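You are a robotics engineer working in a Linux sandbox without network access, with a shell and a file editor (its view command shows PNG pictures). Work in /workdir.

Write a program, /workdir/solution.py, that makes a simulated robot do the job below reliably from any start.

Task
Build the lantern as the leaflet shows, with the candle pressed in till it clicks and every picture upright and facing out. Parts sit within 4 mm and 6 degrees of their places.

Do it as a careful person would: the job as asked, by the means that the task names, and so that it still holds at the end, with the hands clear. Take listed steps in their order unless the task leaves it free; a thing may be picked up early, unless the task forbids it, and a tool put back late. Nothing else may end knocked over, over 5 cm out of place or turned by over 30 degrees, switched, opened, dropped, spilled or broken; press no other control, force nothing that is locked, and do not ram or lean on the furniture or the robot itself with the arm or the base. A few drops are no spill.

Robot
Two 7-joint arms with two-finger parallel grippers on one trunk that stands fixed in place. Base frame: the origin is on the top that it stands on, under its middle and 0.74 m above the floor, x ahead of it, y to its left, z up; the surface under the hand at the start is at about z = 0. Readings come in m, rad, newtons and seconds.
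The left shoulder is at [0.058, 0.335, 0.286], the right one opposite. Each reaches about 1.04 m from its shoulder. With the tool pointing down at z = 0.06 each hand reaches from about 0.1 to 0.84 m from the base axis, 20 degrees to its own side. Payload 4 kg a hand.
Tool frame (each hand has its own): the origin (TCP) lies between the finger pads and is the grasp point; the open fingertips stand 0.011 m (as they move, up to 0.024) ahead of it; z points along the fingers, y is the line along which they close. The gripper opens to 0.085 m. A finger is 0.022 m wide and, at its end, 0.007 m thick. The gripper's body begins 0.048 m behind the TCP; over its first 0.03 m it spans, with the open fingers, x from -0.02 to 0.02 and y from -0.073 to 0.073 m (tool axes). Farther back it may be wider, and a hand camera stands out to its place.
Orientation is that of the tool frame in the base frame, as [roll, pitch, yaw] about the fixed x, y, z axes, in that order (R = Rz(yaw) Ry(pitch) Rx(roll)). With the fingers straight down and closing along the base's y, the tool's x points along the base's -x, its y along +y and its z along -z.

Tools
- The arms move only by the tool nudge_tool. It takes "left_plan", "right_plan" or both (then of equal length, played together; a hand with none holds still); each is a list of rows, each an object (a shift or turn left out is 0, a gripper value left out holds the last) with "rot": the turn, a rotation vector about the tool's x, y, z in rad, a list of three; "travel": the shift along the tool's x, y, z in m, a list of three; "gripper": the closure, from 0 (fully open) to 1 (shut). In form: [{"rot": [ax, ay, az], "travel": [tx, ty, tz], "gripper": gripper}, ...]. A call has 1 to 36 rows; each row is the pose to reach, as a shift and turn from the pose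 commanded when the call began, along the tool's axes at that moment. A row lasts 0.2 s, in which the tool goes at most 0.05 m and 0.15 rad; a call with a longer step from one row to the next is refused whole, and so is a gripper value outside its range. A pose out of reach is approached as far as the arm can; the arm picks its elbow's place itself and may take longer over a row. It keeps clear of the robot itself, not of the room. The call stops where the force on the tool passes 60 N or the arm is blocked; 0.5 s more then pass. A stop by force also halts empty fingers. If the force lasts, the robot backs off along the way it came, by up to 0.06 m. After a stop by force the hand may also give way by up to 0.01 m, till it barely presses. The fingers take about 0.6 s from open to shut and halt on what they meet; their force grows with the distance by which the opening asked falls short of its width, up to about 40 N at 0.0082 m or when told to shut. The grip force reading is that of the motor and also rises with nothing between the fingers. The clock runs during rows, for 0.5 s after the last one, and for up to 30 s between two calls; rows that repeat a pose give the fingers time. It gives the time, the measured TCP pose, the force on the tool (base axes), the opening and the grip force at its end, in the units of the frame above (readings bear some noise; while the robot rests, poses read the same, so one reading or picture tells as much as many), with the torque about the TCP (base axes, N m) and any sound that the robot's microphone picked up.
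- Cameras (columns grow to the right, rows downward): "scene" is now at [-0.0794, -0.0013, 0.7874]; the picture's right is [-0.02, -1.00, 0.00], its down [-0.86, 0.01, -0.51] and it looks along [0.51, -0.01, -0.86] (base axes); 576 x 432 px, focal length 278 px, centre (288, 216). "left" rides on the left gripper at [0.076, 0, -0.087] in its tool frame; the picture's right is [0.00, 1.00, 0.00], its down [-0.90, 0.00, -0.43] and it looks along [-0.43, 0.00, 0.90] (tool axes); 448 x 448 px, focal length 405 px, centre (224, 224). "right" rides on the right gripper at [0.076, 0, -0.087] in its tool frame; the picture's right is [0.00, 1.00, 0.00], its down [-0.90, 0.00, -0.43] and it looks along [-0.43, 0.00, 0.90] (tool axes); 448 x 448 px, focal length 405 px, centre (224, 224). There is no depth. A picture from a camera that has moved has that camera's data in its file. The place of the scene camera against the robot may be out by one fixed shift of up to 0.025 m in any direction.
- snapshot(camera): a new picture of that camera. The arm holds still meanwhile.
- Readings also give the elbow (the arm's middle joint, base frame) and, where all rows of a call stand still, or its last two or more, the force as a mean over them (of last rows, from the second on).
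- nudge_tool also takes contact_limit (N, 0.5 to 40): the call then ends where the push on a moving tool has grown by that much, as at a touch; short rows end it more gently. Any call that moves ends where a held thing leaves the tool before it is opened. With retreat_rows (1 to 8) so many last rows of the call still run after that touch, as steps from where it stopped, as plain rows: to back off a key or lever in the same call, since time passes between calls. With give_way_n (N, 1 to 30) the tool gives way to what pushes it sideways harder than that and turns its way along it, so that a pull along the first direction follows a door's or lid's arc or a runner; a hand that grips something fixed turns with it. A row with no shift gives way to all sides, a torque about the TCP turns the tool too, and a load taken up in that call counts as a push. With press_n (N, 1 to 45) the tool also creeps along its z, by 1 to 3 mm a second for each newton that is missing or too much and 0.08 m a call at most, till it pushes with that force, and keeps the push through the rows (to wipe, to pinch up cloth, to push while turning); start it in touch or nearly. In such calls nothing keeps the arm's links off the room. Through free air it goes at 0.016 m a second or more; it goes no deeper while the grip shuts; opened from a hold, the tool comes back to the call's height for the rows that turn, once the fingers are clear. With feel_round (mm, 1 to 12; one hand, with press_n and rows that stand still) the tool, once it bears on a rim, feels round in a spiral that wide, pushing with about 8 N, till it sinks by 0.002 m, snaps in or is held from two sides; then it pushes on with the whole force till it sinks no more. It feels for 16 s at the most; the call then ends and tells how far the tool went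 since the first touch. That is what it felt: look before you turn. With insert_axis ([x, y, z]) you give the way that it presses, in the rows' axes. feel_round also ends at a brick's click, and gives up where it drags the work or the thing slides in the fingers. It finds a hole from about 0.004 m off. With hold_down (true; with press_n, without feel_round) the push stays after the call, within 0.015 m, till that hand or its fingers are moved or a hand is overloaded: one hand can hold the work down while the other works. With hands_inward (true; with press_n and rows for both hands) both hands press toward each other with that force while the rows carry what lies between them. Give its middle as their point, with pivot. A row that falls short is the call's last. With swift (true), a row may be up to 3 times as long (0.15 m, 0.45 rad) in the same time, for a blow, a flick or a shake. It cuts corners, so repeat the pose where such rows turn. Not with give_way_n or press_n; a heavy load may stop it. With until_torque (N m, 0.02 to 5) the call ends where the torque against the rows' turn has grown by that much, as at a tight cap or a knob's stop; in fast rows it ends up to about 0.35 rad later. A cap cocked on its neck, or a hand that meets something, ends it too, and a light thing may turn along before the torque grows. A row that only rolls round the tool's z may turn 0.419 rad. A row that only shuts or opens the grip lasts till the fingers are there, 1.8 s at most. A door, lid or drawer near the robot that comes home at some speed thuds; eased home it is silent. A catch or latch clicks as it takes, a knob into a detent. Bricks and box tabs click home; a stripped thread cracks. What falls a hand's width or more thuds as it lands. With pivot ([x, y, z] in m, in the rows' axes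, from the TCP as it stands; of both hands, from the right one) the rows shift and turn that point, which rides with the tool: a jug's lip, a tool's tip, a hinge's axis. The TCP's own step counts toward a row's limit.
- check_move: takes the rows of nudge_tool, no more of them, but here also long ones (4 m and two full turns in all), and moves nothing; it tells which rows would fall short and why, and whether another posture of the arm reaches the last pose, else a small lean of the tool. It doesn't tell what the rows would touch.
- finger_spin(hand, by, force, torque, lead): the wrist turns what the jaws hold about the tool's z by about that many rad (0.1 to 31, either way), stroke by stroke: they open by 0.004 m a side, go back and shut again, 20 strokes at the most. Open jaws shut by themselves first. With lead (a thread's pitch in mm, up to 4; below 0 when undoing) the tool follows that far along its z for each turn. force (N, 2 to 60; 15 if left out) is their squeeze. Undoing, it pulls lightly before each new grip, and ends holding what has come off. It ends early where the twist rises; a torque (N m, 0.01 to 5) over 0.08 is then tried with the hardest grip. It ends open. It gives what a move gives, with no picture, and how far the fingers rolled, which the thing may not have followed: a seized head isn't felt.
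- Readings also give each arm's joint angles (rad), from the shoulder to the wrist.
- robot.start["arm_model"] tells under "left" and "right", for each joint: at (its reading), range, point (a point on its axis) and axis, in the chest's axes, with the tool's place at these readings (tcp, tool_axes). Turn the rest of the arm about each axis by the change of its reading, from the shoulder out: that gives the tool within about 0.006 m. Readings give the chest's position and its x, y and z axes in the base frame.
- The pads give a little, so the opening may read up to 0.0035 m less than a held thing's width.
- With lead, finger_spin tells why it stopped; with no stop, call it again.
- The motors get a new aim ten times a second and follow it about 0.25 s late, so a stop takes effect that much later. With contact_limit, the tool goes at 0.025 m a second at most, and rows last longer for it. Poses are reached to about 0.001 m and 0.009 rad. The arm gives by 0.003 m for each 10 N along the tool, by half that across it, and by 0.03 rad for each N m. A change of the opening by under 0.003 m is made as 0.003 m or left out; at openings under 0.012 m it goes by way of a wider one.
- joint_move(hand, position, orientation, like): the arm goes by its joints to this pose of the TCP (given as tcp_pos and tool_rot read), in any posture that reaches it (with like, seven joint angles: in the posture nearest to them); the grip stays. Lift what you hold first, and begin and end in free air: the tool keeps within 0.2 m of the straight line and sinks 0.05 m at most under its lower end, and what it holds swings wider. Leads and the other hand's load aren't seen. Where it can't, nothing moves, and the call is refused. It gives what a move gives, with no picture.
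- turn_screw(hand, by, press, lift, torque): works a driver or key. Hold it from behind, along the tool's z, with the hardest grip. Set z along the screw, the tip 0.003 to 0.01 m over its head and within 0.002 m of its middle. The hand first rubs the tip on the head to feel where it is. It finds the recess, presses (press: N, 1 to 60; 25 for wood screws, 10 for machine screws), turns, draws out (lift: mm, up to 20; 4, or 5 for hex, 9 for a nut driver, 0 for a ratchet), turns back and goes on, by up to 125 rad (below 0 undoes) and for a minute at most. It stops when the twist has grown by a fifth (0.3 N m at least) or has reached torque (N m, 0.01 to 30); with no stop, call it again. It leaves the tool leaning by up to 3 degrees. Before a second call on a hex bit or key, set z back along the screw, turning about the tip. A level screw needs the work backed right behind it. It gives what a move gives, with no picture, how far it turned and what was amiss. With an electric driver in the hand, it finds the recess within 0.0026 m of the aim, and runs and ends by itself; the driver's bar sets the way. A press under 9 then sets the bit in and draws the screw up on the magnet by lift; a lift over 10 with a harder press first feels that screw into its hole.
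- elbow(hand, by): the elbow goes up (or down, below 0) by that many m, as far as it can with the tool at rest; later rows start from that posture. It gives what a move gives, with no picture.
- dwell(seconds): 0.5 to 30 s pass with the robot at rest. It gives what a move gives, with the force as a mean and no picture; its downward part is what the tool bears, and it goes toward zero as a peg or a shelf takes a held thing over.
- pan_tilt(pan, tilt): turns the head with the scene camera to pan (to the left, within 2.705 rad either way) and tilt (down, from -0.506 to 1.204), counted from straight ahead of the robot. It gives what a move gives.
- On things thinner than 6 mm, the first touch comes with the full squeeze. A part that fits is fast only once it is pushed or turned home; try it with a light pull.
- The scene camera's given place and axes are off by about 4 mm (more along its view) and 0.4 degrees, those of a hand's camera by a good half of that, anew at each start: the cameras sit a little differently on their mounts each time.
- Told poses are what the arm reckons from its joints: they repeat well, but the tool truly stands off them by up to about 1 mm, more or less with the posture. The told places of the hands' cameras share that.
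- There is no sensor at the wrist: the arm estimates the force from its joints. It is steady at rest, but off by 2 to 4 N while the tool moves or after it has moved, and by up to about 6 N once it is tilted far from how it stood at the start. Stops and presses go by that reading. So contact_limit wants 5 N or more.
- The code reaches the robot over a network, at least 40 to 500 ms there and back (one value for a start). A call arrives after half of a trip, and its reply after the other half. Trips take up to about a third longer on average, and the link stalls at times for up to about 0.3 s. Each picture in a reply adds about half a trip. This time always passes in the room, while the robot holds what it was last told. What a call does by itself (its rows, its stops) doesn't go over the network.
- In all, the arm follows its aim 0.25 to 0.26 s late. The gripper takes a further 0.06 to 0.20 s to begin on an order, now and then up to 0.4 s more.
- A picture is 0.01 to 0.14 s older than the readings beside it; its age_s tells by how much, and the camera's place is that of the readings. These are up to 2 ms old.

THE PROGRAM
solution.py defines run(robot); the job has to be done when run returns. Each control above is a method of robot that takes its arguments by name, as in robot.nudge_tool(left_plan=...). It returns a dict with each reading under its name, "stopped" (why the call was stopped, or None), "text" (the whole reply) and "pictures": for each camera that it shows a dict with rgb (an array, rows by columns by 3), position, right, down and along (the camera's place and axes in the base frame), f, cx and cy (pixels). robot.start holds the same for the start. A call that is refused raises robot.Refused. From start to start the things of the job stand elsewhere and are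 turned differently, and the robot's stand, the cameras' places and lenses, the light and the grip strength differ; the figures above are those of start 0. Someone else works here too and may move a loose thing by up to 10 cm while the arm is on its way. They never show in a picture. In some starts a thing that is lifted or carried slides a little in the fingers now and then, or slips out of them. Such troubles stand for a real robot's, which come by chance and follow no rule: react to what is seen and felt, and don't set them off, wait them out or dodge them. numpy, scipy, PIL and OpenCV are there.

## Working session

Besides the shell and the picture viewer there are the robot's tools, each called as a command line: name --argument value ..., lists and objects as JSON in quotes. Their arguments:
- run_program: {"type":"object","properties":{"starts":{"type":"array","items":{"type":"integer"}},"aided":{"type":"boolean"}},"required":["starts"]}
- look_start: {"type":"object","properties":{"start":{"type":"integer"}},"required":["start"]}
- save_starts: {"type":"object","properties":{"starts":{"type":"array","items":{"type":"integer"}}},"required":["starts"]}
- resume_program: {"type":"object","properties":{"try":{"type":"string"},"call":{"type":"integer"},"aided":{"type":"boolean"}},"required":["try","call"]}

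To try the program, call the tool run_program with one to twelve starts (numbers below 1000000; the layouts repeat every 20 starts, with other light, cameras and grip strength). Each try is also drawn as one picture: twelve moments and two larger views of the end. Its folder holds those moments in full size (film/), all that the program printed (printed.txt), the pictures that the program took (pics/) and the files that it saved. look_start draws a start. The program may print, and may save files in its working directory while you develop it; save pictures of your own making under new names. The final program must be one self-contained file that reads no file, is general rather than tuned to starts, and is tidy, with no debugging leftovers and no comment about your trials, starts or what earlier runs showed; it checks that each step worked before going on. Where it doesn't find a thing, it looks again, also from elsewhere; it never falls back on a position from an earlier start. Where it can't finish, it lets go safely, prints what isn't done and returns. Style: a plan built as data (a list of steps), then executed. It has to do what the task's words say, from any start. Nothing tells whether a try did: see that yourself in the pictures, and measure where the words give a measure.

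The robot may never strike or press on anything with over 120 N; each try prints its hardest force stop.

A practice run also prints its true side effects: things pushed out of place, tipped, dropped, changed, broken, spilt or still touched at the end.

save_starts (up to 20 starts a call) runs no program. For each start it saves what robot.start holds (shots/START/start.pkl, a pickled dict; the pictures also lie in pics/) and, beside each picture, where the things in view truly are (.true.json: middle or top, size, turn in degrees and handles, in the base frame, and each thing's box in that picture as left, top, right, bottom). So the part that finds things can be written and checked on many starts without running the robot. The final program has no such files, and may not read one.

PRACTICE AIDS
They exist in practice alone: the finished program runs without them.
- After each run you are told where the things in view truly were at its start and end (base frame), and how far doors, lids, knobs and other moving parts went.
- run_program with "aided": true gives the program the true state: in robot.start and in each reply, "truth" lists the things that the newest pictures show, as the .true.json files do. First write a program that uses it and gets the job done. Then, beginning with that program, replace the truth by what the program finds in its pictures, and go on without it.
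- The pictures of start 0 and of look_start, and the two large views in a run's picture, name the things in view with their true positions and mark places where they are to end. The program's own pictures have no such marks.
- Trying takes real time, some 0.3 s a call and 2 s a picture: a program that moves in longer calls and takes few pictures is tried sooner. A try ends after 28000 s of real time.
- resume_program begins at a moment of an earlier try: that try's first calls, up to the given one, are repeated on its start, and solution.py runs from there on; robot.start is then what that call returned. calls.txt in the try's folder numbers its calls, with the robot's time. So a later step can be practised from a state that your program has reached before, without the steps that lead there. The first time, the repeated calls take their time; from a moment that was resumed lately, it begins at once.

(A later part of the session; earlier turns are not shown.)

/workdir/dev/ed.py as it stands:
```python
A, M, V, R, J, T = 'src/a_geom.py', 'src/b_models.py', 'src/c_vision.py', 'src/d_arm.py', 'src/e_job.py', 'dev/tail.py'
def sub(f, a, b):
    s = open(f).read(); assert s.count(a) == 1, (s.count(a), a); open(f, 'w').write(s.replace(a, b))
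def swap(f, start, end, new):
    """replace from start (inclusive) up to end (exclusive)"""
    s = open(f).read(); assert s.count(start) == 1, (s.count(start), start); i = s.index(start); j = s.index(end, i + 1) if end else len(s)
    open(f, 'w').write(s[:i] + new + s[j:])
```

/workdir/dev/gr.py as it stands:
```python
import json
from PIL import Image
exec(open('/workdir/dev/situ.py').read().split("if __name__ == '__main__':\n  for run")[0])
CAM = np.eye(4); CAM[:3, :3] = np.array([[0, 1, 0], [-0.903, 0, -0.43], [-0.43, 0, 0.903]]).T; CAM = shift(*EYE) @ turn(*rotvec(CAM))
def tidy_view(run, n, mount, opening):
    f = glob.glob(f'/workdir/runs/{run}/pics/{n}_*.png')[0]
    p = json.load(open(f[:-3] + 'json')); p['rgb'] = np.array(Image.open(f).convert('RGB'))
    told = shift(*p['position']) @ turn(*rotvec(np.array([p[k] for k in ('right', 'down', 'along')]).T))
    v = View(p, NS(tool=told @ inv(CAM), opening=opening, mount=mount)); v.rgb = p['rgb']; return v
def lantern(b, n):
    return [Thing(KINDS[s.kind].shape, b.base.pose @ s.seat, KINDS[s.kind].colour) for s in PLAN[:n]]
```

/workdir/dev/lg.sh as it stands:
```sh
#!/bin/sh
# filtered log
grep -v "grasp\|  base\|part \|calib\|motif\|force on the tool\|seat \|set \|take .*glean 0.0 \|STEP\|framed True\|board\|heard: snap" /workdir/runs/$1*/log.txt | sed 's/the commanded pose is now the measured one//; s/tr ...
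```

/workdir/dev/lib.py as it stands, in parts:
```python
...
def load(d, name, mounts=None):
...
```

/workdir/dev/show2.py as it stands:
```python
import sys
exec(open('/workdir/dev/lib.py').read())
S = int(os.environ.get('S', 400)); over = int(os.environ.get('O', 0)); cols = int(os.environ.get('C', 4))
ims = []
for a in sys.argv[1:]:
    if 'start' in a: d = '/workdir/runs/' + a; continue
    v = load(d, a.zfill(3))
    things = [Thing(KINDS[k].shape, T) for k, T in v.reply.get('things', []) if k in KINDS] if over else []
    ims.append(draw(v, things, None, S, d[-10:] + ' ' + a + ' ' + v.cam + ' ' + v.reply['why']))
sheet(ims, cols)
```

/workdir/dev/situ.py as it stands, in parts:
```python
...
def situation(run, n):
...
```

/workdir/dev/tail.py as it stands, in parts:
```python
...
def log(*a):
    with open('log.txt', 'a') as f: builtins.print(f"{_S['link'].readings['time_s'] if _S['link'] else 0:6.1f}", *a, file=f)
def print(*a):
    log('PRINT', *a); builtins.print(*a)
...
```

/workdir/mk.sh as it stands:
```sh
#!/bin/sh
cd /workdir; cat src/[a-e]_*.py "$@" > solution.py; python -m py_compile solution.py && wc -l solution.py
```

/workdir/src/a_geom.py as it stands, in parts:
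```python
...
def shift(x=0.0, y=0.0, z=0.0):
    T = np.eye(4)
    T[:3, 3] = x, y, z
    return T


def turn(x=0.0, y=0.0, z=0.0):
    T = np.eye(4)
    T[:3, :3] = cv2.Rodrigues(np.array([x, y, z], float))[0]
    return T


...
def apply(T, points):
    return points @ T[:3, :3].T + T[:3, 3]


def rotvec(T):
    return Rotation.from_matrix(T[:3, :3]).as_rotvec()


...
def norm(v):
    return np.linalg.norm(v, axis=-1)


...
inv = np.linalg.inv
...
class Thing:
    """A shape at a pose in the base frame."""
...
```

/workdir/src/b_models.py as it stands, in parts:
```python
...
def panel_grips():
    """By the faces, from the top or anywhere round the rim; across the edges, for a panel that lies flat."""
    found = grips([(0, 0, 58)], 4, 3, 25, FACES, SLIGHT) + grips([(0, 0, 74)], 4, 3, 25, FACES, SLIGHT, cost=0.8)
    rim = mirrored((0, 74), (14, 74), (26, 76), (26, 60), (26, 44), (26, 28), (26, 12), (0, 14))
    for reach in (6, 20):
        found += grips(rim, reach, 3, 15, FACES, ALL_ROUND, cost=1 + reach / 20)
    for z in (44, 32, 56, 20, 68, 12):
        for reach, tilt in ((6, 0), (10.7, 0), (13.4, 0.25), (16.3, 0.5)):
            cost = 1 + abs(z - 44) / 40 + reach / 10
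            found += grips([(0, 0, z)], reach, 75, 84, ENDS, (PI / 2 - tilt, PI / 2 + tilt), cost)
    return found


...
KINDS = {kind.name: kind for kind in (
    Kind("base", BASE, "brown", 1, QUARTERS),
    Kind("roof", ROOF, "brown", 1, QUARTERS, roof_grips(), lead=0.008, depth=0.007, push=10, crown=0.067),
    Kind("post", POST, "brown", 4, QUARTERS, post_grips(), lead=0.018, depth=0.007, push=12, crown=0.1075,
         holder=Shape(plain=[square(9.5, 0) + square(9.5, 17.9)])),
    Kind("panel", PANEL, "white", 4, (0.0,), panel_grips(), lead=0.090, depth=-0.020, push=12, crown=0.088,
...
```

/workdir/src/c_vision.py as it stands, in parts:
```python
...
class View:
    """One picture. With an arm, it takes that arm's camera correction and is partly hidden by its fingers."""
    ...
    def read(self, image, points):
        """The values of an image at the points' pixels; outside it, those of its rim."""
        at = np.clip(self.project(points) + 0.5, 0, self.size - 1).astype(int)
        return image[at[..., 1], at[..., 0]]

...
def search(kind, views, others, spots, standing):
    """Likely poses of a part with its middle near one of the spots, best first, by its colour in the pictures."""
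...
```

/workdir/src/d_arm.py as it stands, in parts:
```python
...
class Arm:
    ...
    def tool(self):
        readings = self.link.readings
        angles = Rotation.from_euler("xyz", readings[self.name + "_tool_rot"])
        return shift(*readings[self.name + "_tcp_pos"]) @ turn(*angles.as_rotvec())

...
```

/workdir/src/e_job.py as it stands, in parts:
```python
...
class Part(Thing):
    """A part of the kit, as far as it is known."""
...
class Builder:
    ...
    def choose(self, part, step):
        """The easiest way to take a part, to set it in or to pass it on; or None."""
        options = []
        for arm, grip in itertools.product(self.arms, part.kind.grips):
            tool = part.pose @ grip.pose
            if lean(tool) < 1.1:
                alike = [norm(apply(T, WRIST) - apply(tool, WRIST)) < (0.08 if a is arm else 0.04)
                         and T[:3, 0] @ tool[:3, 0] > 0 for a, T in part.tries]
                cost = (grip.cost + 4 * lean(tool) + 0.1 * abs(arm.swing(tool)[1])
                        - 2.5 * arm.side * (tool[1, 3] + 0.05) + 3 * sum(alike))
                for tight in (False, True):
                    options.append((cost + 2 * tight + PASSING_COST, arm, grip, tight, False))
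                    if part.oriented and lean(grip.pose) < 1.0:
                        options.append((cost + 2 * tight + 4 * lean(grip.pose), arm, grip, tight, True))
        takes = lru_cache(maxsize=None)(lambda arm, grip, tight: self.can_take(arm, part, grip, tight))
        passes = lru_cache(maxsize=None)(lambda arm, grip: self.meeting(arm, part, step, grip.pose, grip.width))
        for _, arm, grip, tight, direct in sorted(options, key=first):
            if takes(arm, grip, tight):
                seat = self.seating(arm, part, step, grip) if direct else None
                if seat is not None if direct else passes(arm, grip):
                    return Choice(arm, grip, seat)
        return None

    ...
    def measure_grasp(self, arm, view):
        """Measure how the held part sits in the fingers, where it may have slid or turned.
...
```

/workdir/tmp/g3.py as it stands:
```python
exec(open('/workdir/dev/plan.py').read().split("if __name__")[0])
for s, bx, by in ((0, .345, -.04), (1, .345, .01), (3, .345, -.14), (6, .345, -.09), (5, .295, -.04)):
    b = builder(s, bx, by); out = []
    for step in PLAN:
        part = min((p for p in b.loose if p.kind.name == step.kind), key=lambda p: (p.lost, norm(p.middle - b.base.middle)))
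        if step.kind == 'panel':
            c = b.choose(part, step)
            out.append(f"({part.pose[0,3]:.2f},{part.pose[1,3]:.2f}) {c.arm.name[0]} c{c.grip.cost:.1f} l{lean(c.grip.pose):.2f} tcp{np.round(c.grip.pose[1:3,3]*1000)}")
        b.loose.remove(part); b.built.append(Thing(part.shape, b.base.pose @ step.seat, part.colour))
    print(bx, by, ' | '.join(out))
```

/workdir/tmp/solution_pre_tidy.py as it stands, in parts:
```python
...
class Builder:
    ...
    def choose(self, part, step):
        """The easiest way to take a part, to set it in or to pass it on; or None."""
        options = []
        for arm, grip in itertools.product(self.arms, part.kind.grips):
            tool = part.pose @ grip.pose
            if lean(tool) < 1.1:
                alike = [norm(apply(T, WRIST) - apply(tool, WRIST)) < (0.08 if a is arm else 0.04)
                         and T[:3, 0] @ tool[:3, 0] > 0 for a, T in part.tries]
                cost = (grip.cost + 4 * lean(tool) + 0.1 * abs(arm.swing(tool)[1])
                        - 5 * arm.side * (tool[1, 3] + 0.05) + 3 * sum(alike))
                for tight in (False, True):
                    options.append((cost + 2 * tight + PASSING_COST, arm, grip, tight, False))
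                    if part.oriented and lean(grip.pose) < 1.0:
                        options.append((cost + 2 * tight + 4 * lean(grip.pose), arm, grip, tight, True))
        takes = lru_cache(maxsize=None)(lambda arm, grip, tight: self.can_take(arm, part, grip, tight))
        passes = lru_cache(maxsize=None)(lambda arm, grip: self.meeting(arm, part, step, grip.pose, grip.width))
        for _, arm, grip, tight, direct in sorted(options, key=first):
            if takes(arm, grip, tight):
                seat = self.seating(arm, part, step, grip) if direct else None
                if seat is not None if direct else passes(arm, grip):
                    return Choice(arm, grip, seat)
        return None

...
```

```bash
cd /workdir; python - <<'E'
import sys; sys.path.insert(0,'dev')
from ed import *
sub(J, '- 2.5 * arm.side * (tool[1, 3] + 0.05)', '- 5 * arm.side * (tool[1, 3] + 0.05)')
sub(M, 'ALL_ROUND, cost=1 + reach / 20)', 'ALL_ROUND, cost=1 + reach / 9)')
sub(M, 'cost = 1 + abs(z - 44) / 40 + reach / 10', 'cost = 1.8 + abs(z - 44) / 40 + reach / 10')
E
./mk.sh; python tmp/g3.py; python dev/plan.py | cut -c1-210
cat > tmp/g4.py <<'E'
exec(open('/workdir/dev/gr.py').read())
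import multiprocessing as mp
def job(a):
    run, n, kind, seed = a; rng = np.random.default_rng(seed)
    b, L = situation(run, n); r = pickle.load(open(f'/workdir/runs/{run}/v_{n}.pkl', 'rb'))
    cam = next(iter(r['pictures'])); arm = NS(tool=r['tool'], opening=r['opening'], mount=r['mount'])
    v = View(r['pictures'][cam], arm)
    c = [(k, T) for k, T in r['things'] if k == kind]
    T = min((T for k, T in c), key=lambda T: norm(apply(T, KINDS[kind].shape.middle) - r['tool'][:3, 3]))
    others = [Thing(KINDS[k].shape, P) for k, P in r['things'] if k in KINDS and P is not T]
    b.scenery = lambda *a: others; out = []
    truth = min((o for o in r['truth'] if kind in o['name']), key=lambda o: norm(np.array(o['centre']) - r['tool'][:3, 3]), default=None)
    for mode in (0, 1):
        g = inv(r['tool']) @ T
        if mode: g = turn(*rng.uniform(-0.25, 0.25, 3) * ([1, 1, 1] if kind == 'roof' else [0, 1, 0])) @ shift(z=-rng.uniform(0, 0.02)) @ g
        arm.held = Part(KINDS[kind].shape, r['tool'] @ g, kind=KINDS[kind]); arm.grasp = g
        b.measure_grasp(arm, v)
        if not mode: ref = arm.held.pose
        out.append((norm((arm.held.pose - (ref if mode else T))[:2, 3]) * 1000, abs((arm.held.pose - (ref if mode else T))[2, 3]) * 1000, norm(rotvec(inv(ref if mode else T) @ arm.held.pose)[:2 if kind == 'candle' else 3])))
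    return run, n, kind, out
jobs = []
for f in sorted(glob.glob('/workdir/runs/0[23]*/log.txt')):
    run = f.split('/')[-2]; kind = None
    if run[:3] not in ('027', '028', '032'): continue
    for l in open(f):
        m = re.search(r' take (\w+) ', l)
        if m: kind = m[1]
        m = re.search(r'grasp (\d+) (\S+) foot', l)
        if m and kind != 'panel': jobs.append((run, m[1], kind, len(jobs)))
jobs = [j for j in jobs if j[2] != 'post' or j[3] % 3 == 0]
with mp.Pool(os.cpu_count()) as p: R = p.map(job, jobs)
for kind in ('roof', 'post', 'candle'):
    X = np.array([o for *_, k, o in R if k == kind]); print(kind, len(X))
    for mode in (0, 1): print('  ', mode, np.percentile(X[:, mode], [50, 90, 100], axis=0).T.round(2).tolist(), 'bad', ((X[:, mode, 0] > 2.5) | (X[:, mode, 2] > 0.06)).sum())
print([(r, n, k, np.round(o[0], 2)) for r, n, k, o in R if o[0][0] > 2.5 or o[0][1] > 3])
E
sed -i '1a import os' tmp/g4.py; nproc; OMP_NUM_THREADS=1 OPENBLAS_NUM_THREADS=1 timeout 560 python tmp/g4.py
```

```text
1627 solution.py
0.345 -0.04 (0.39,-0.20) r c0.0 l0.00 tcp[-0. 62.] | (0.26,-0.20) r c0.0 l0.00 tcp[-0. 62.] | (0.39,-0.33) r c0.0 l0.00 tcp[-0. 62.] | (0.26,-0.33) r c0.0 l0.40 tcp[ 2. 62.]
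0.345 0.01 (0.39,-0.15) r c0.0 l0.00 tcp[-0. 62.] | (0.26,-0.15) r c0.0 l0.00 tcp[-0. 62.] | (0.39,-0.28) r c0.0 l0.00 tcp[-0. 62.] | (0.26,-0.28) r c0.8 l0.12 tcp[-0. 78.]
0.345 -0.14 (0.39,-0.30) r c0.0 l0.00 tcp[-0. 62.] | (0.26,-0.30) r c0.0 l0.25 tcp[-1. 62.] | (0.39,-0.43) r c0.0 l0.00 tcp[ 0. 62.] | (0.26,-0.43) r c0.0 l0.00 tcp[-0. 62.]
0.345 -0.09 (0.39,-0.25) r c0.0 l0.00 tcp[-0. 62.] | (0.26,-0.25) r c0.8 l0.00 tcp[-0. 78.] | (0.39,-0.38) r c0.0 l0.00 tcp[ 0. 62.] | (0.26,-0.38) r c0.8 l0.12 tcp[ 0. 78.]
0.295 -0.04 (0.34,-0.20) r c0.0 l0.00 tcp[-0. 62.] | (0.21,-0.20) l c0.0 l0.00 tcp[ 0. 62.] | (0.34,-0.33) r c0.0 l0.00 tcp[-0. 62.] | (0.21,-0.33) l c0.0 l0.12 tcp[-0. 62.]
0.345 -0.04 16 can(0.26,0.10) l 0.00 1.6>2.4 | pos(0.27,0.23) l 0.00 3.1>3.1 | pos(0.39,0.23) l 0.00 3.1>-0.0 | pos(0.27,0.30) l 0.12 3.1>1.6 | pos(0.39,0.30) l 0.00 3.1>1.6 | pan(0.39,-0.20) r 0.03 -1.6>1.6 | 
0.345 0.01 10 can(0.26,0.15) l 0.00 3.1>2.4 | pos(0.27,0.28) l 0.12 3.1>3.1 | pos(0.39,0.28) l 0.00 3.1>-0.0 | pos(0.27,0.35) l 0.12 3.1>1.6 | pos(0.39,0.35) l 0.00 3.1>1.6 | pan(0.39,-0.15) r 0.03 -1.6>1.6 | p
0.345 -0.14 9 can(0.26,0.00) l 0.00 1.6>2.4 | pos(0.27,0.12) l 0.00 3.1>3.1 | pos(0.39,0.12) l 0.00 3.1>-0.0 | pos(0.27,0.20) l 0.00 3.1>1.6 | pos(0.39,0.20) l 0.00 3.1>1.6 | pan(0.39,-0.30) r 0.03 -1.6>1.6 | p
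0.345 -0.09 6 can(0.26,0.05) l 0.00 1.6>2.4 | pos(0.27,0.18) l 0.00 3.1>3.1 | pos(0.39,0.18) l 0.00 3.1>-0.0 | pos(0.27,0.25) l 0.00 3.1>1.6 | pos(0.39,0.25) l 0.00 3.1>1.6 | pan(0.39,-0.25) r 0.03 -1.6>1.6 | p
0.295 -0.04 35 can(0.21,0.10) l 0.00 1.6>2.4 | pos(0.22,0.23) l 0.12 3.1>3.1 | pos(0.34,0.23) l 0.00 3.1>-0.0 | pos(0.22,0.30) l 0.25 3.1>1.6 | pos(0.34,0.30) l 0.00 3.1>1.6 | pan(0.34,-0.20) r 0.03 -1.6>1.6 | 
2
roof 46
   0 [[0.45, 1.0, 4.45], [0.24, 0.55, 10.91], [0.0, 0.01, 0.06]] bad 2
   1 [[0.02, 0.11, 6.34], [0.02, 0.07, 13.94], [0.0, 0.0, 0.01]] bad 1
post 54
   0 [[0.46, 0.82, 1.11], [0.31, 0.71, 2.78], [0.0, 0.01, 0.01]] bad 0
   1 [[2.55, 12.0, 20.24], [0.74, 5.22, 23.69], [0.04, 0.15, 0.24]] bad 30
candle 45
   0 [[0.36, 0.61, 0.93], [0.25, 0.8, 1.0], [0.0, 0.01, 0.01]] bad 0
   1 [[0.07, 0.4, 14.36], [0.04, 0.2, 10.39], [0.0, 0.01, 0.23]] bad 2
[('027_start37', '135', 'roof', array([3.8 , 0.14, 0.04])), ('027_start37', '136', 'roof', array([ 4.45, 10.91,  0.05])), ('027_start37', '137', 'roof', array([1.73, 8.  , 0.01]))]
```

```bash
cd /workdir; cat dev/hook.py; cat dev/cfg.py
```

```text
# ======== dev only: forced drops ========
_rng = None
_carry = Builder.carry
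def carry(self, arm, goal):
    global _rng
    if _rng is None: _rng = np.random.default_rng(int(self.link.robot.start['pictures']['scene']['rgb'].sum()) + SEED)
    part = arm.held; name = part.kind.name
    if sys._getframe(1).f_code.co_name == 'set_in' and not getattr(part, 'dropped', False) and _rng.random() < DROPS.get(name, 0):
        part.dropped = True; _S['drop'] = _rng.uniform(0.0, 1.05)
    return _carry(self, arm, goal)
Builder.carry = carry
_glide = Arm.glide
def glide(self, goal, step=0.03):
    if _S.get('drop') is not None and self.held and norm((goal - self.aim)[:2, 3]) > 0.02:
        poses = self.route(self.aim, goal, step); k = int(_S['drop'] * len(poses)); _S['drop'] = None
        poses = (poses + [poses[-1]] * 4)[:k + 2]
        rows = [{"travel": m[:3, 3].tolist(), "rot": rotvec(m).tolist()} for m in (inv(self.aim) @ T for T in poses)]
        rows[k]['gripper'] = float(1 - min((self.opening + 0.007) / 0.085, 1))
        self.link.call('nudge_tool', **{self.name + '_plan': rows[:36]}); self.aim = self.tool
        self.link.call('dwell', seconds=0.5)
        self.set_opening(0.0)
        log('DROP', self.held.kind.name, 'row', k, 'at', mm(self.tool[:3, 3]), self.opening)
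        self.check_hold()
    return _glide(self, goal, step)
Arm.glide = glide
ATTEMPTS = 8
_perform = Builder.perform
def perform(self, step):
    if PLAN.index(step) >= STEPS: raise Stuck('test ends')
    log('STEP', step.name); _S['tstep'] = time.time()
    _perform(self, step)
Builder.perform = perform
_call2 = Link.call
def call2(self, control, *a, **k):
    if time.time() - _S.get('tstep', _S['t0']) > 1700: raise TimeoutError('step too long')
    return _call2(self, control, *a, **k)
Link.call = call2
SEED = 2
MOVES = dict(candle=0.5, post=0.1, panel=0.1, roof=0.7, base=0.25)
```

```bash
cd /workdir; cat > dev/cfg.py <<'E'
SEED = 5
STEPS = 10
DROPS = dict(candle=0.3, post=0.35, panel=0.7, roof=0.3)
E
./mk.sh dev/tail.py dev/cfg.py dev/hook.py
```

```text
1758 solution.py
```

run_program --starts '[123,143,126,120]' --aided true

```text
start 123: the program ran to its end; ended at 1706 s after 620 calls; force stops 0; side effects: none; picture: runs/034_start123/film.png
truly, at the start (base frame, m): grooved post middle [0.275, 0.125, 0.062], turned -90.0 degrees; grooved post middle [0.275, 0.2, 0.062], turned -90.0 degrees; grooved post middle [0.395, 0.125, 0.062], turned -90.0 degrees; grooved post middle [0.395, 0.2, 0.062], turned -90.0 degrees; picture panel middle [0.267, -0.3, 0.052], turned -90.0 degrees; picture panel middle [0.267, -0.425, 0.052], turned -90.0 degrees; picture panel middle [0.397, -0.3, 0.052], turned -90.0 degrees; picture panel middle [0.397, -0.425, 0.052], turned -90.0 degrees; lantern roof middle [0.415, 0.02, 0.042], turned -90.0 degrees; electric candle middle [0.26, 0.0, 0.035], turned -90.0 degrees; lantern leaflet middle [0.638, -0.144, 0.133], turned -90.0 degrees; lantern base middle [0.335, -0.14, 0.025], turned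 -90.0 degrees; lantern kit board middle [0.345, -0.14, 0.013], turned -90.0 degrees
truly, at the end (base frame, m): grooved post middle [0.293, -0.098, 0.07], turned -90.0 degrees; grooved post middle [0.293, -0.182, 0.07], turned -90.0 degrees; picture panel middle [0.293, -0.14, 0.078], turned -90.0 degrees; lantern roof middle [0.335, -0.139, 0.15], turned 90.0 degrees
candle: the candle slipped out of the left hand.
front left post: the post slipped out of the left hand.
back panel: the panel slipped out of the right hand.
roof: the roof slipped out of the left hand.
roof: the roof is not where it was.
roof: the right arm fell short: out of reach.
roof: the hands could not pass the roof over.
The lantern is built.

start 143: the program ran to its end; ended at 1542 s after 610 calls; force stops 0; side effects: none; picture: runs/034_start143/film.png
truly, at the start (base frame, m): grooved post middle [0.275, 0.125, 0.062], turned -90.0 degrees; grooved post middle [0.275, 0.2, 0.062], turned -90.0 degrees; grooved post middle [0.395, 0.125, 0.062], turned -90.0 degrees; grooved post middle [0.395, 0.2, 0.062], turned -90.0 degrees; picture panel middle [0.266, -0.3, 0.052], turned -90.0 degrees; picture panel middle [0.266, -0.425, 0.052], turned -90.0 degrees; picture panel middle [0.396, -0.3, 0.052], turned -90.0 degrees; picture panel middle [0.396, -0.425, 0.052], turned -90.0 degrees; lantern roof middle [0.415, 0.02, 0.042], turned -90.0 degrees; electric candle middle [0.26, 0.0, 0.035], turned -90.0 degrees; lantern base middle [0.335, -0.14, 0.025], turned -90.0 degrees; lantern kit board middle [0.345, -0.14, 0.013], turned -90.0 degrees; lantern leaflet middle [0.638, -0.144, 0.133], turned -90.0 degrees
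truly, at the end (base frame, m): grooved post middle [0.293, -0.182, 0.07], turned 0.0 degrees; grooved post middle [0.292, -0.098, 0.07], turned -90.0 degrees; picture panel middle [0.292, -0.14, 0.078], turned -89.0 degrees; lantern roof middle [0.335, -0.141, 0.15], turned -180.0 degrees
front right post: the post slipped out of the left hand.
front left post: the post slipped out of the left hand.
left panel: it does not sit as it should.
right panel: the panel slipped out of the right hand.
right panel: the panel slipped out of the right hand.
front panel: the panel slipped out of the right hand.
The lantern is built.

start 126: the program ran to its end; ended at 1711 s after 696 calls; force stops 0; side effects: none; picture: runs/034_start126/film.png
truly, at the start (base frame, m): grooved post middle [0.275, 0.175, 0.062], turned -90.0 degrees; grooved post middle [0.275, 0.25, 0.062], turned -90.0 degrees; grooved post middle [0.395, 0.175, 0.062], turned -90.0 degrees; grooved post middle [0.395, 0.25, 0.062], turned -90.0 degrees; picture panel middle [0.267, -0.25, 0.052], turned -90.0 degrees; picture panel middle [0.267, -0.375, 0.052], turned -90.0 degrees; picture panel middle [0.397, -0.25, 0.052], turned -90.0 degrees; picture panel middle [0.397, -0.375, 0.052], turned -90.0 degrees; lantern roof middle [0.415, 0.07, 0.042], turned -90.0 degrees; electric candle middle [0.26, 0.05, 0.035], turned -90.0 degrees; lantern leaflet middle [0.627, -0.153, 0.133], turned -93.0 degrees; lantern base middle [0.335, -0.09, 0.025], turned -90.0 degrees; lantern kit board middle [0.345, -0.09, 0.013], turned -90.0 degrees
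truly, at the end (base frame, m): grooved post middle [0.293, -0.132, 0.07], turned 180.0 degrees; grooved post middle [0.293, -0.048, 0.07], turned -180.0 degrees; picture panel middle [0.293, -0.09, 0.078], turned -90.0 degrees; lantern roof middle [0.335, -0.089, 0.15], turned -180.0 degrees
candle: the candle slipped out of the left hand.
candle: the hands could not pass the candle over.
candle: the hands could not pass the candle over.
front right post: the post slipped out of the left hand.
front left post: the post slipped out of the left hand.
left panel: the panel slipped out of the right hand.
right panel: the panel slipped out of the right hand.
front panel: the panel slipped out of the right hand.
The lantern is built.

start 120: the program ran to its end; ended at 890 s after 248 calls; force stops 0; side effects: none; picture: runs/034_start120/film.png
truly, at the start (base frame, m): grooved post middle [0.275, 0.225, 0.062], turned -90.0 degrees; grooved post middle [0.275, 0.3, 0.062], turned -90.0 degrees; grooved post middle [0.395, 0.225, 0.062], turned -90.0 degrees; grooved post middle [0.395, 0.3, 0.062], turned -90.0 degrees; picture panel middle [0.266, -0.2, 0.052], turned -90.0 degrees; picture panel middle [0.267, -0.325, 0.052], turned -90.0 degrees; picture panel middle [0.396, -0.2, 0.052], turned -90.0 degrees; picture panel middle [0.397, -0.325, 0.052], turned -90.0 degrees; lantern roof middle [0.415, 0.12, 0.042], turned -90.0 degrees; electric candle middle [0.26, 0.1, 0.035], turned -90.0 degrees; lantern leaflet middle [0.633, -0.043, 0.133], turned -89.0 degrees; lantern base middle [0.335, -0.04, 0.025], turned -90.0 degrees; lantern kit board middle [0.345, -0.04, 0.013], turned -90.0 degrees
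truly, at the end (base frame, m): grooved post middle [0.275, 0.225, 0.062], turned -90.0 degrees; grooved post middle [0.275, 0.3, 0.062], turned -90.0 degrees; grooved post middle [0.395, 0.225, 0.062], turned -90.0 degrees; grooved post middle [0.395, 0.3, 0.062], turned -90.0 degrees; picture panel middle [0.267, -0.2, 0.052], turned -90.0 degrees; picture panel middle [0.267, -0.325, 0.052], turned -90.0 degrees; picture panel middle [0.397, -0.2, 0.052], turned -90.0 degrees; picture panel middle [0.397, -0.325, 0.052], turned -90.0 degrees; lantern roof middle [0.415, 0.12, 0.042], turned -90.0 degrees; electric candle middle [0.52, -0.102, 0.019], turned 125.0 degrees; lantern base middle [0.335, -0.04, 0.025], turned -90.0 degrees; lantern kit board middle [0.345, -0.04, 0.013], turned -90.0 degrees; lantern leaflet middle [0.633, -0.043, 0.133], turned -89.0 degrees
candle: the candle slipped out of the left hand.
candle: no hand could get at the candle.
candle: no hand could get at the candle.
candle: no hand could get at the candle.
candle: no hand could get at the candle.
candle: no hand could get at the candle.
candle: no hand could get at the candle.
candle: no hand could get at the candle.
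Stopped: candle failed 8 times. Not done: candle, front right post, back right post, front left post, back left post, back panel, left panel, right panel, front panel, roof.
```

```bash
cd /workdir; cp tmp/solution_029.py solution.py; grep -c LEANT runs/034*/log.txt; for s in 120 123; do echo == $s; sh dev/lg.sh 034_start$s 170 | grep -v "polish" | cut -c1-170 | awk -v s=$s 's==120 || $1>1150' ; done
```

```text
runs/034_start120/log.txt:0
runs/034_start123/log.txt:1
runs/034_start126/log.txt:0
runs/034_start143/log.txt:0
== 120
 199.3 DROP candle row 6 at [334.5 -40. 100.3] 0.0
 199.3 PRINT candle: the candle slipped out of the left hand.
 275.2 found candle 030 0.84 [ 500.2 -127.4 18.2] r[-1.887 -0.563 -1.896] up [0.84 0.55 0.01] x [-0. -0. 1.] True | t-e [1.1 0.1 0.7] tilt 90 yaw 123.0 60
 333.9 DISLODGED [array([ 448.4, -116.3, 259.9]), array([379.9, 259.5, 299.9])]
 333.9 PRINT candle: no hand could get at the candle.
 378.4 found candle 036 0.89 [ 497.2 -123.1 17.7] r[-1.874 -0.582 -1.881] up [0.82 0.57 0. ] x [-0. -0. 1.] True | t-e [0.4 0.3 0.2] tilt 90 yaw 125.0 57
 435.6 DISLODGED [array([473.4, -61.8, 261.4]), array([379.9, 259.5, 299.9])]
 435.6 PRINT candle: no hand could get at the candle.
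 486.3 found candle 042 0.89 [ 498. -122.7 18. ] r[-1.882 -0.57 -1.89 ] up [0.83 0.56 0. ] x [-0. -0. 1.] True | t-e [ 1.4 0.3 -0.1] tilt 90 yaw 124.0 58
 542.8 DISLODGED [array([ 474.5, -164.8, 261.7]), array([379.9, 259.5, 299.9])]
 542.8 PRINT candle: no hand could get at the candle.
 592.3 found candle 048 0.91 [ 497.5 -116.4 18.2] r[-1.87 -0.583 -1.882] up [0.82 0.57 0.01] x [-0.01 -0. 1. ] True | t-e [ 1.1 -0.4 0.6] tilt 90 yaw 125.0 55
 592.3 DISLODGED [array([ 482.6, -149.1, 184.2]), array([379.9, 259.5, 299.9])]
 592.3 PRINT candle: no hand could get at the candle.
 677.0 found candle 054 0.89 [ 497.3 -116.3 18.7] r[-1.871 -0.582 -1.882] up [0.82 0.57 0.01] x [-0. -0. 1.] True | t-e [ 1.3 -0.4 0.1] tilt 90 yaw 125.0 55
 677.0 DISLODGED [array([ 482.4, -148.7, 184.9]), array([379.9, 259.5, 299.9])]
 677.0 PRINT candle: no hand could get at the candle.
 761.5 found candle 060 0.85 [ 497.4 -116.1 18.5] r[-1.874 -0.581 -1.882] up [0.82 0.57 0. ] x [-0. -0. 1.] True | t-e [ 1.2 -0.6 0.4] tilt 90 yaw 125.0 58
 761.5 DISLODGED [array([ 481.9, -148.8, 185. ]), array([379.9, 259.5, 299.9])]
 761.5 PRINT candle: no hand could get at the candle.
 844.9 found candle 066 0.87 [ 497.4 -116.3 18.3] r[-1.874 -0.582 -1.881] up [0.82 0.57 0. ] x [-0. -0. 1.] True | t-e [ 1.2 -0.4 0.6] tilt 90 yaw 125.0 55
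 844.9 DISLODGED [array([ 482.5, -149.1, 185.6]), array([379.9, 259.5, 299.9])]
 844.9 PRINT candle: no hand could get at the candle.
 877.0 PRINT Stopped: candle failed 8 times. Not done: candle, front right post, back right post, front left post, back left post, back panel, left panel, right panel, fr
 890.1 real 1265
== 123
1196.2 found roof 121 0.74 [483.4 -62.5 54. ] r[ 0.494 2.405 -0.168] up [ 0.59 -0.25 -0.77] x [-0.71 0.31 -0.64] True | t-e [-4.2 -9.3 0.8] tilt 141 yaw -23.0 60
1196.2 choose right pass cost 2.25 [ 9.3 54.5 -16.6] r[-0.624 -0. 3.079] w 0.003 60
1254.9 PRINT roof: the roof is not where it was.
1319.0 found roof 128 0.86 [479.4 -70.8 54.3] r[-1.464 2.221 -0.774] up [ 0.58 -0.24 -0.78] x [-0.39 -0.92 -0.01] True | t-e [ 0.3 -1.1 0.8] tilt 141 yaw -23.0 60
1319.0 choose right pass cost 2.25 [-54.5 9.3 -16.6] r[ 0.314 0.314 -1.548] w 0.003 83
1382.1 take roof right 129 0.78 head 2.74 lean 1.08 glean 2.74 w 0.004 33.1 [473.9 -75.4 53.7] r[-1.469 2.216 -0.773] | t-e [5.8 3.4 1.4] tilt 141 yaw -23.0
1387.0 REFUSED joint_move was refused: it found no way there; nothing moved [0.42, -0.2787311665543133, 0.32]
1387.0 REFUSED joint_move was refused: it found no way there; nothing moved [0.42, -0.2787311665543133, 0.32]
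1393.4 SHORT right hand out of reach, approached as far as the arm can: row 13 (row 13: joint 4 at its end (1 is at the shoulder); short by 0.006 m and 0.052 rad)
1393.4 PRINT roof: the right arm fell short: out of reach.
1393.4 REFUSED joint_move was refused: it found no way there; nothing moved [0.25514299735679413, -0.5047717066767753, 0.32]
1393.4 REFUSED joint_move was refused: it found no way there; nothing moved [0.25514299735679413, -0.5047717066767753, 0.32]
1411.9 PUT DOWN
1477.6 found roof 135 0.88 [ 237.3 -547.5 56.2] r[-2.036 -1.173 0.43 ] up [-0.6 0.43 -0.67] x [0.53 0.85 0.07] True | t-e [-1.2 1.1 0.3] tilt 132 yaw -27.0 77
1477.6 choose right pass cost 2.25 [ 54.5 -9.3 -16.6] r[-0.314 0.314 1.548] w 0.003 3
1507.2 take roof right 136 0.94 head 2.6 lean 0.44 glean 2.74 w 0.004 33.4 [ 235.3 -545.9 56.6] r[-2.035 -1.174 0.429] | t-e [ 0.8 -0.5 0. ] tilt 132 yaw -27.0
1508.5 PRINT roof: the hands could not pass the roof over.
1531.5 PUT DOWN
1578.3 found roof 142 0.83 [ 248. -560. 53.1] r[-2.721 0.483 1.022] up [-0.6 0.29 -0.74] x [ 0.71 -0.23 -0.67] True | t-e [-0.8 1.2 -0.2] tilt 138 yaw -18.0 54
1578.3 choose right pass cost 2.25 [ 54.5 -9.3 -16.6] r[-0.314 0.314 1.548] w 0.003 24
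1622.1 take roof right 143 0.88 head 1.38 lean 0.78 glean 2.74 w 0.004 33.1 [ 249.6 -560.7 54.7] r[-2.721 0.484 1.019] | t-e [-2.4 1.9 -1.8] tilt 138 yaw -18.0
1639.7 LEANT joint_move the left upper arm leant on something, up to 18 N [0.236, 0.819, -0.049, 1.709, -1.429, 1.398, 1.824] [0.4451, -0.0916, 0.2596] [0.4202, -0.2788, 
1679.2 REFUSED joint_move was refused: it found no way there; nothing moved [0.33412463288590577, -0.1385151509934133, 0.32]
1679.2 REFUSED joint_move was refused: it found no way there; nothing moved [0.33412463288590577, -0.1385151509934133, 0.32]
1702.1 PRINT The lantern is built.
1706.1 real 2086
```

View /workdir/runs/034_start120/film.png

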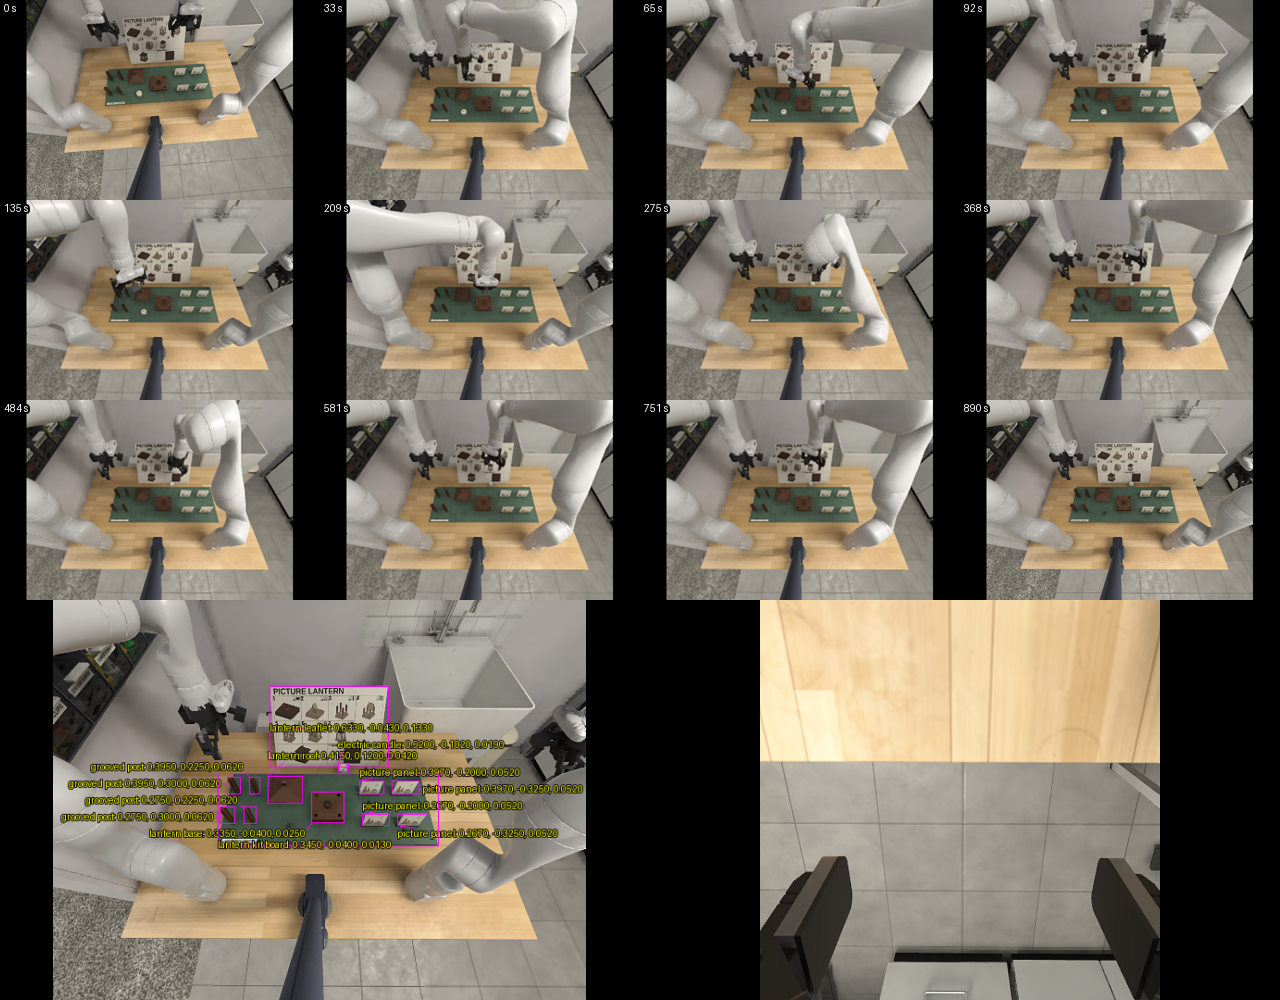

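```bash
cd /workdir; grep -A14 "STEP left panel" runs/034_start143/log.txt | cut -c1-200; grep -B3 -A12 "left panel: it does" runs/034_start143/log.txt | cut -c1-170 | tail -14; echo; sh dev/lg.sh 034_start126 170 | head -24; python - <<'E'
import json
for s in range(20):
    t=json.load(open(f'/workdir/shots/{s}/pics/000_scene.true.json')); t=t if isinstance(t,list) else t.get('things',t)
    b=[o for o in t if 'board' in o['name']][0]; l=[o for o in t if 'leaflet' in o['name']][0]
    print(s, [round(a-c,3) for a,c in zip(l['centre'],b['centre'])], l['yaw'], l['tilt'], l['size'] if s==0 else '', end='; ')
E
S=320 python dev/show2.py 034_start120 028 029 030 031 034 035 036 033
```

```text
 591.3 STEP left panel
 612.4    motif [0.8  0.   0.12 0.  ]
 637.9 take panel right 066 0.89 head 1.58 lean 0.25 glean 0.25 w 0.0029 36.0 [ 265.9 -301.     8.4] r[0.049 0.003 3.141] | true-est [-0.2  0.9 -0.4] tilt 2 yaw -90.0
 642.5    grasp 067 0 foot [-14.2  -0.   59.8] d [0. 0. 0.] [ 0.  0. -0.] | true-est [-0.3  0.7 -1.1] tilt 2 yaw -90.0
 653.8    grasp 068 0 foot [-14.2  -0.   59.8] d [0. 0. 0.] [ 0.  0. -0.] | true-est [-0.5 -0.6 -5.2] tilt 2 yaw 180.0
 653.8    base 068 [0.74] [-0.5 -0.4] -0.0026 | true-est [0.3 1.1 0. ] tilt 0 yaw -90.0
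 654.9    grasp 069 0 foot [-14.2  -0.   59.8] d [0. 0. 0.] [ 0.  0. -0.] | true-est [-0.6 -0.4 -5.1] tilt 2 yaw 180.0
 654.9    base 069 [0.73] [-0.1 -0.2] -0.0018 | true-est [0.4 1.3 0. ] tilt 0 yaw -90.0
 661.3 set panel head -0.01 off [-0.1  0.3 20.7] F [-1.4, 0.4, 1.6]
 665.8    base 070 [0.43] [0. 0.] -0.0018 | true-est [0.4 1.3 0. ] tilt 0 yaw -90.0
 665.8 seat panel 070 [0.18, 0.39, 0.41] 17.0 | true-est [-0.8  0.  -4.7] tilt 2 yaw 180.0
 686.6    base 074 [0.53] [0.5 1.1] 0.0039 | true-est [-0.1  0.3  0. ] tilt 0 yaw -90.0
 686.6 seat panel 074 [0.36, 0.42, 0.41] 15.3 | true-est [-0.8  0.  -4.7] tilt 2 yaw 180.0
 686.6    base 074 [0.53] [-0. -0.] 0.0039 | true-est [-0.1  0.3  0. ] tilt 0 yaw -90.0
 686.6 seat panel 074 [0.37, 0.42, 0.41] 15.3 | true-est [-0.8  0.  -4.7] tilt 2 yaw 180.0
 750.6    framed False [0.42] [0.011, 0.008]
 750.6 PRINT left panel: it does not sit as it should.
 776.2    base 082 [0.46] [0. 0.] -0.0013 | true-est [-0.   0.2  0. ] tilt 0 yaw -90.0
 776.2 seat panel 082 [0.66, 0.65, 0.65] 0.6 | true-est [ -0.8   0.  -19.7] tilt 1 yaw 179.0
 776.2    motif [0.71 0.13 0.05 0.03]
 776.2    framed False [0.41] [0.009, 0.007]
 776.2    base 082 [0.46] [0. 0.] -0.0013 | true-est [-0.   0.2  0. ] tilt 0 yaw -90.0
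 776.2 seat panel 082 [0.66, 0.65, 0.65] 0.6 | true-est [ -0.8   0.  -19.7] tilt 1 yaw 179.0
 802.6    base 085 [0.57] [-0.1 -0.1] 0.0007 | true-est [0.1 0.3 0. ] tilt 0 yaw -90.0
 832.7    polish 088 3 0.93 [ 0.  -0.2 -0.9] r[0.004 0.004 0.002]
 832.7    polish 088 3 0.93 [ 0.  -5.   0.1] r[-0.    -0.005  0.   ]
 832.7    motif [0.05 0.01 0.71 0.  ]
 832.7 found panel 088 0.93 [332.5 -99.6  34.9] r[0.013 0.024 1.56 ] up [0.02 0.01 1.  ] x [ 0.01  1.   -0.01] True | true-est [0.5 0.3 0.1] tilt 1 yaw 179.0 74
 873.7 take panel right 089 0.66 head 3.13 lean 0.02 glean 0.0 w 0.0029 35.5 [333.1 -99.4  35.3] r[0.014 0.025 1.558] | true-est [-0.2  0.1 -0.3] tilt 1 yaw 179.0

 177.6 DROP candle row 7 at [335.2 -90.1 100.2] 0.0112
 177.6 PRINT candle: the candle slipped out of the left hand.
 188.7 nudge_tool None ['heard: thud']
 244.6 polish 028 3 0.71 [-0.2 0.3 0.2] r[-0.01 0.014 0.003]
 244.6 polish 028 3 0.72 [ 0. -0. 0.] r[-0.001 -0.001 -0.012]
 244.6 found candle 028 0.84 [253.3 -12.7 26.7] r[ 0.085 -1.571 0.085] up [-0.99 -0.11 -0. ] x [-0. -0. 1.] True | t-e [-0.5 -0.5 0.4] tilt 90 yaw 96.0 56
 244.6 choose left pass cost 0.5 [12. -0. 18.] r[-2.221 0. 2.221] w 0.038 1
 266.9 take candle left 029 0.68 head -3.04 lean 0.0 glean 1.57 w 0.0368 34.4 [253.4 -12.9 27. ] r[ 0.082 -1.571 0.081] | t-e [-0.5 -0.4 0. ] tilt 90 yaw 96.0
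 268.2 PRINT candle: the hands could not pass the candle over.
 286.5 PUT DOWN
 324.1 polish 035 3 0.7 [-0.2 0.2 -0. ] r[-0.006 0.01 0.012]
 324.1 polish 035 3 0.7 [ 0. 0. -0.] r[ 0.001 -0. 0.016]
 324.1 found candle 035 0.83 [233.2 -15.7 27.3] r[ 0.084 -1.574 0.083] up [-0.99 -0.11 -0.01] x [-0.01 -0. 1. ] True | t-e [-0.4 -0.6 -0.1] tilt 90 yaw 96.0 51
 324.1 choose left pass cost 0.5 [12. 0. 18.] r[-0. -1.571 -0. ] w 0.038 1
 357.0 take candle left 036 0.74 head 0.1 lean 0.01 glean 1.57 w 0.0372 34.8 [233. -16.1 27.6] r[ 0.082 -1.573 0.082] | t-e [-0.2 -0.2 -0.4] tilt 90 yaw 96.0
 358.2 PRINT candle: the hands could not pass the candle over.
 376.6 PUT DOWN
 415.6 polish 042 3 0.66 [ 0.5 -0.2 -0. ] r[ 0.008 -0.012 -0.019]
 415.6 polish 042 3 0.66 [ 0. 0. -0.1] r[ 0.003 -0.002 -0.002]
 415.6 found candle 042 0.86 [233.8 -17.2 26.9] r[ 0.088 -1.573 0.087] up [-0.99 -0.11 -0. ] x [-0. -0. 1.] True | t-e [-1. 0.1 0.1] tilt 90 yaw -84.0 50
 415.6 choose left pass cost 0.5 [11.4 -0. 14.3] r[-1.847 0. 2.542] w 0.038 1
 438.0 take candle left 043 0.68 head -3.04 lean 0.31 glean 1.88 w 0.0376 34.9 [233.7 -17.6 26.9] r[ 0.082 -1.572 0.082] | t-e [-0.9 0.3 0.1] tilt 90 yaw -84.0
 460.7 polish 047 4 0.73 [ 0.6 1.1 -0.2] r[-0.002 -0.002 0.015]
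 544.1 DROP post row 8 at [ 291.4 -103. 186.1] 0.0
0 [0.288, -0.003, 0.12] -89.0 0 [0.42, 0.193, 0.265]; 1 [0.288, -0.037, 0.12] -90.0 0 ; 2 [0.288, -0.021, 0.12] -88.0 0 ; 3 [0.293, -0.004, 0.12] -90.0 0 ; 4 [0.286, -0.03, 0.12] -92.0 0 ; 5 [0.264, -0.058, 0.12] -90.0 0 ; 6 [0.282, -0.063, 0.12] -93.0 0 ; 7 [0.29, -0.09, 0.12] -90.0 0 ; 8 [0.265, -0.089, 0.12] -90.0 0 ; 9 [0.272, -0.107, 0.12] -91.0 0 ; 10 [0.28, 0.0, 0.12] -90.0 0 ; 11 [0.28, 0.0, 0.12] -90.0 0 ; 12 [0.28, 0.0, 0.12] -90.0 0 ; 13 [0.28, 0.0, 0.12] -90.0 0 ; 14 [0.28, 0.0, 0.12] -90.0 0 ; 15 [0.28, 0.0, 0.12] -90.0 0 ; 16 [0.28, 0.0, 0.12] -90.0 0 ; 17 [0.28, 0.0, 0.12] -90.0 0 ; 18 [0.28, 0.0, 0.12] -90.0 0 ; 19 [0.28, 0.0, 0.12] -90.0 0 ; 
```

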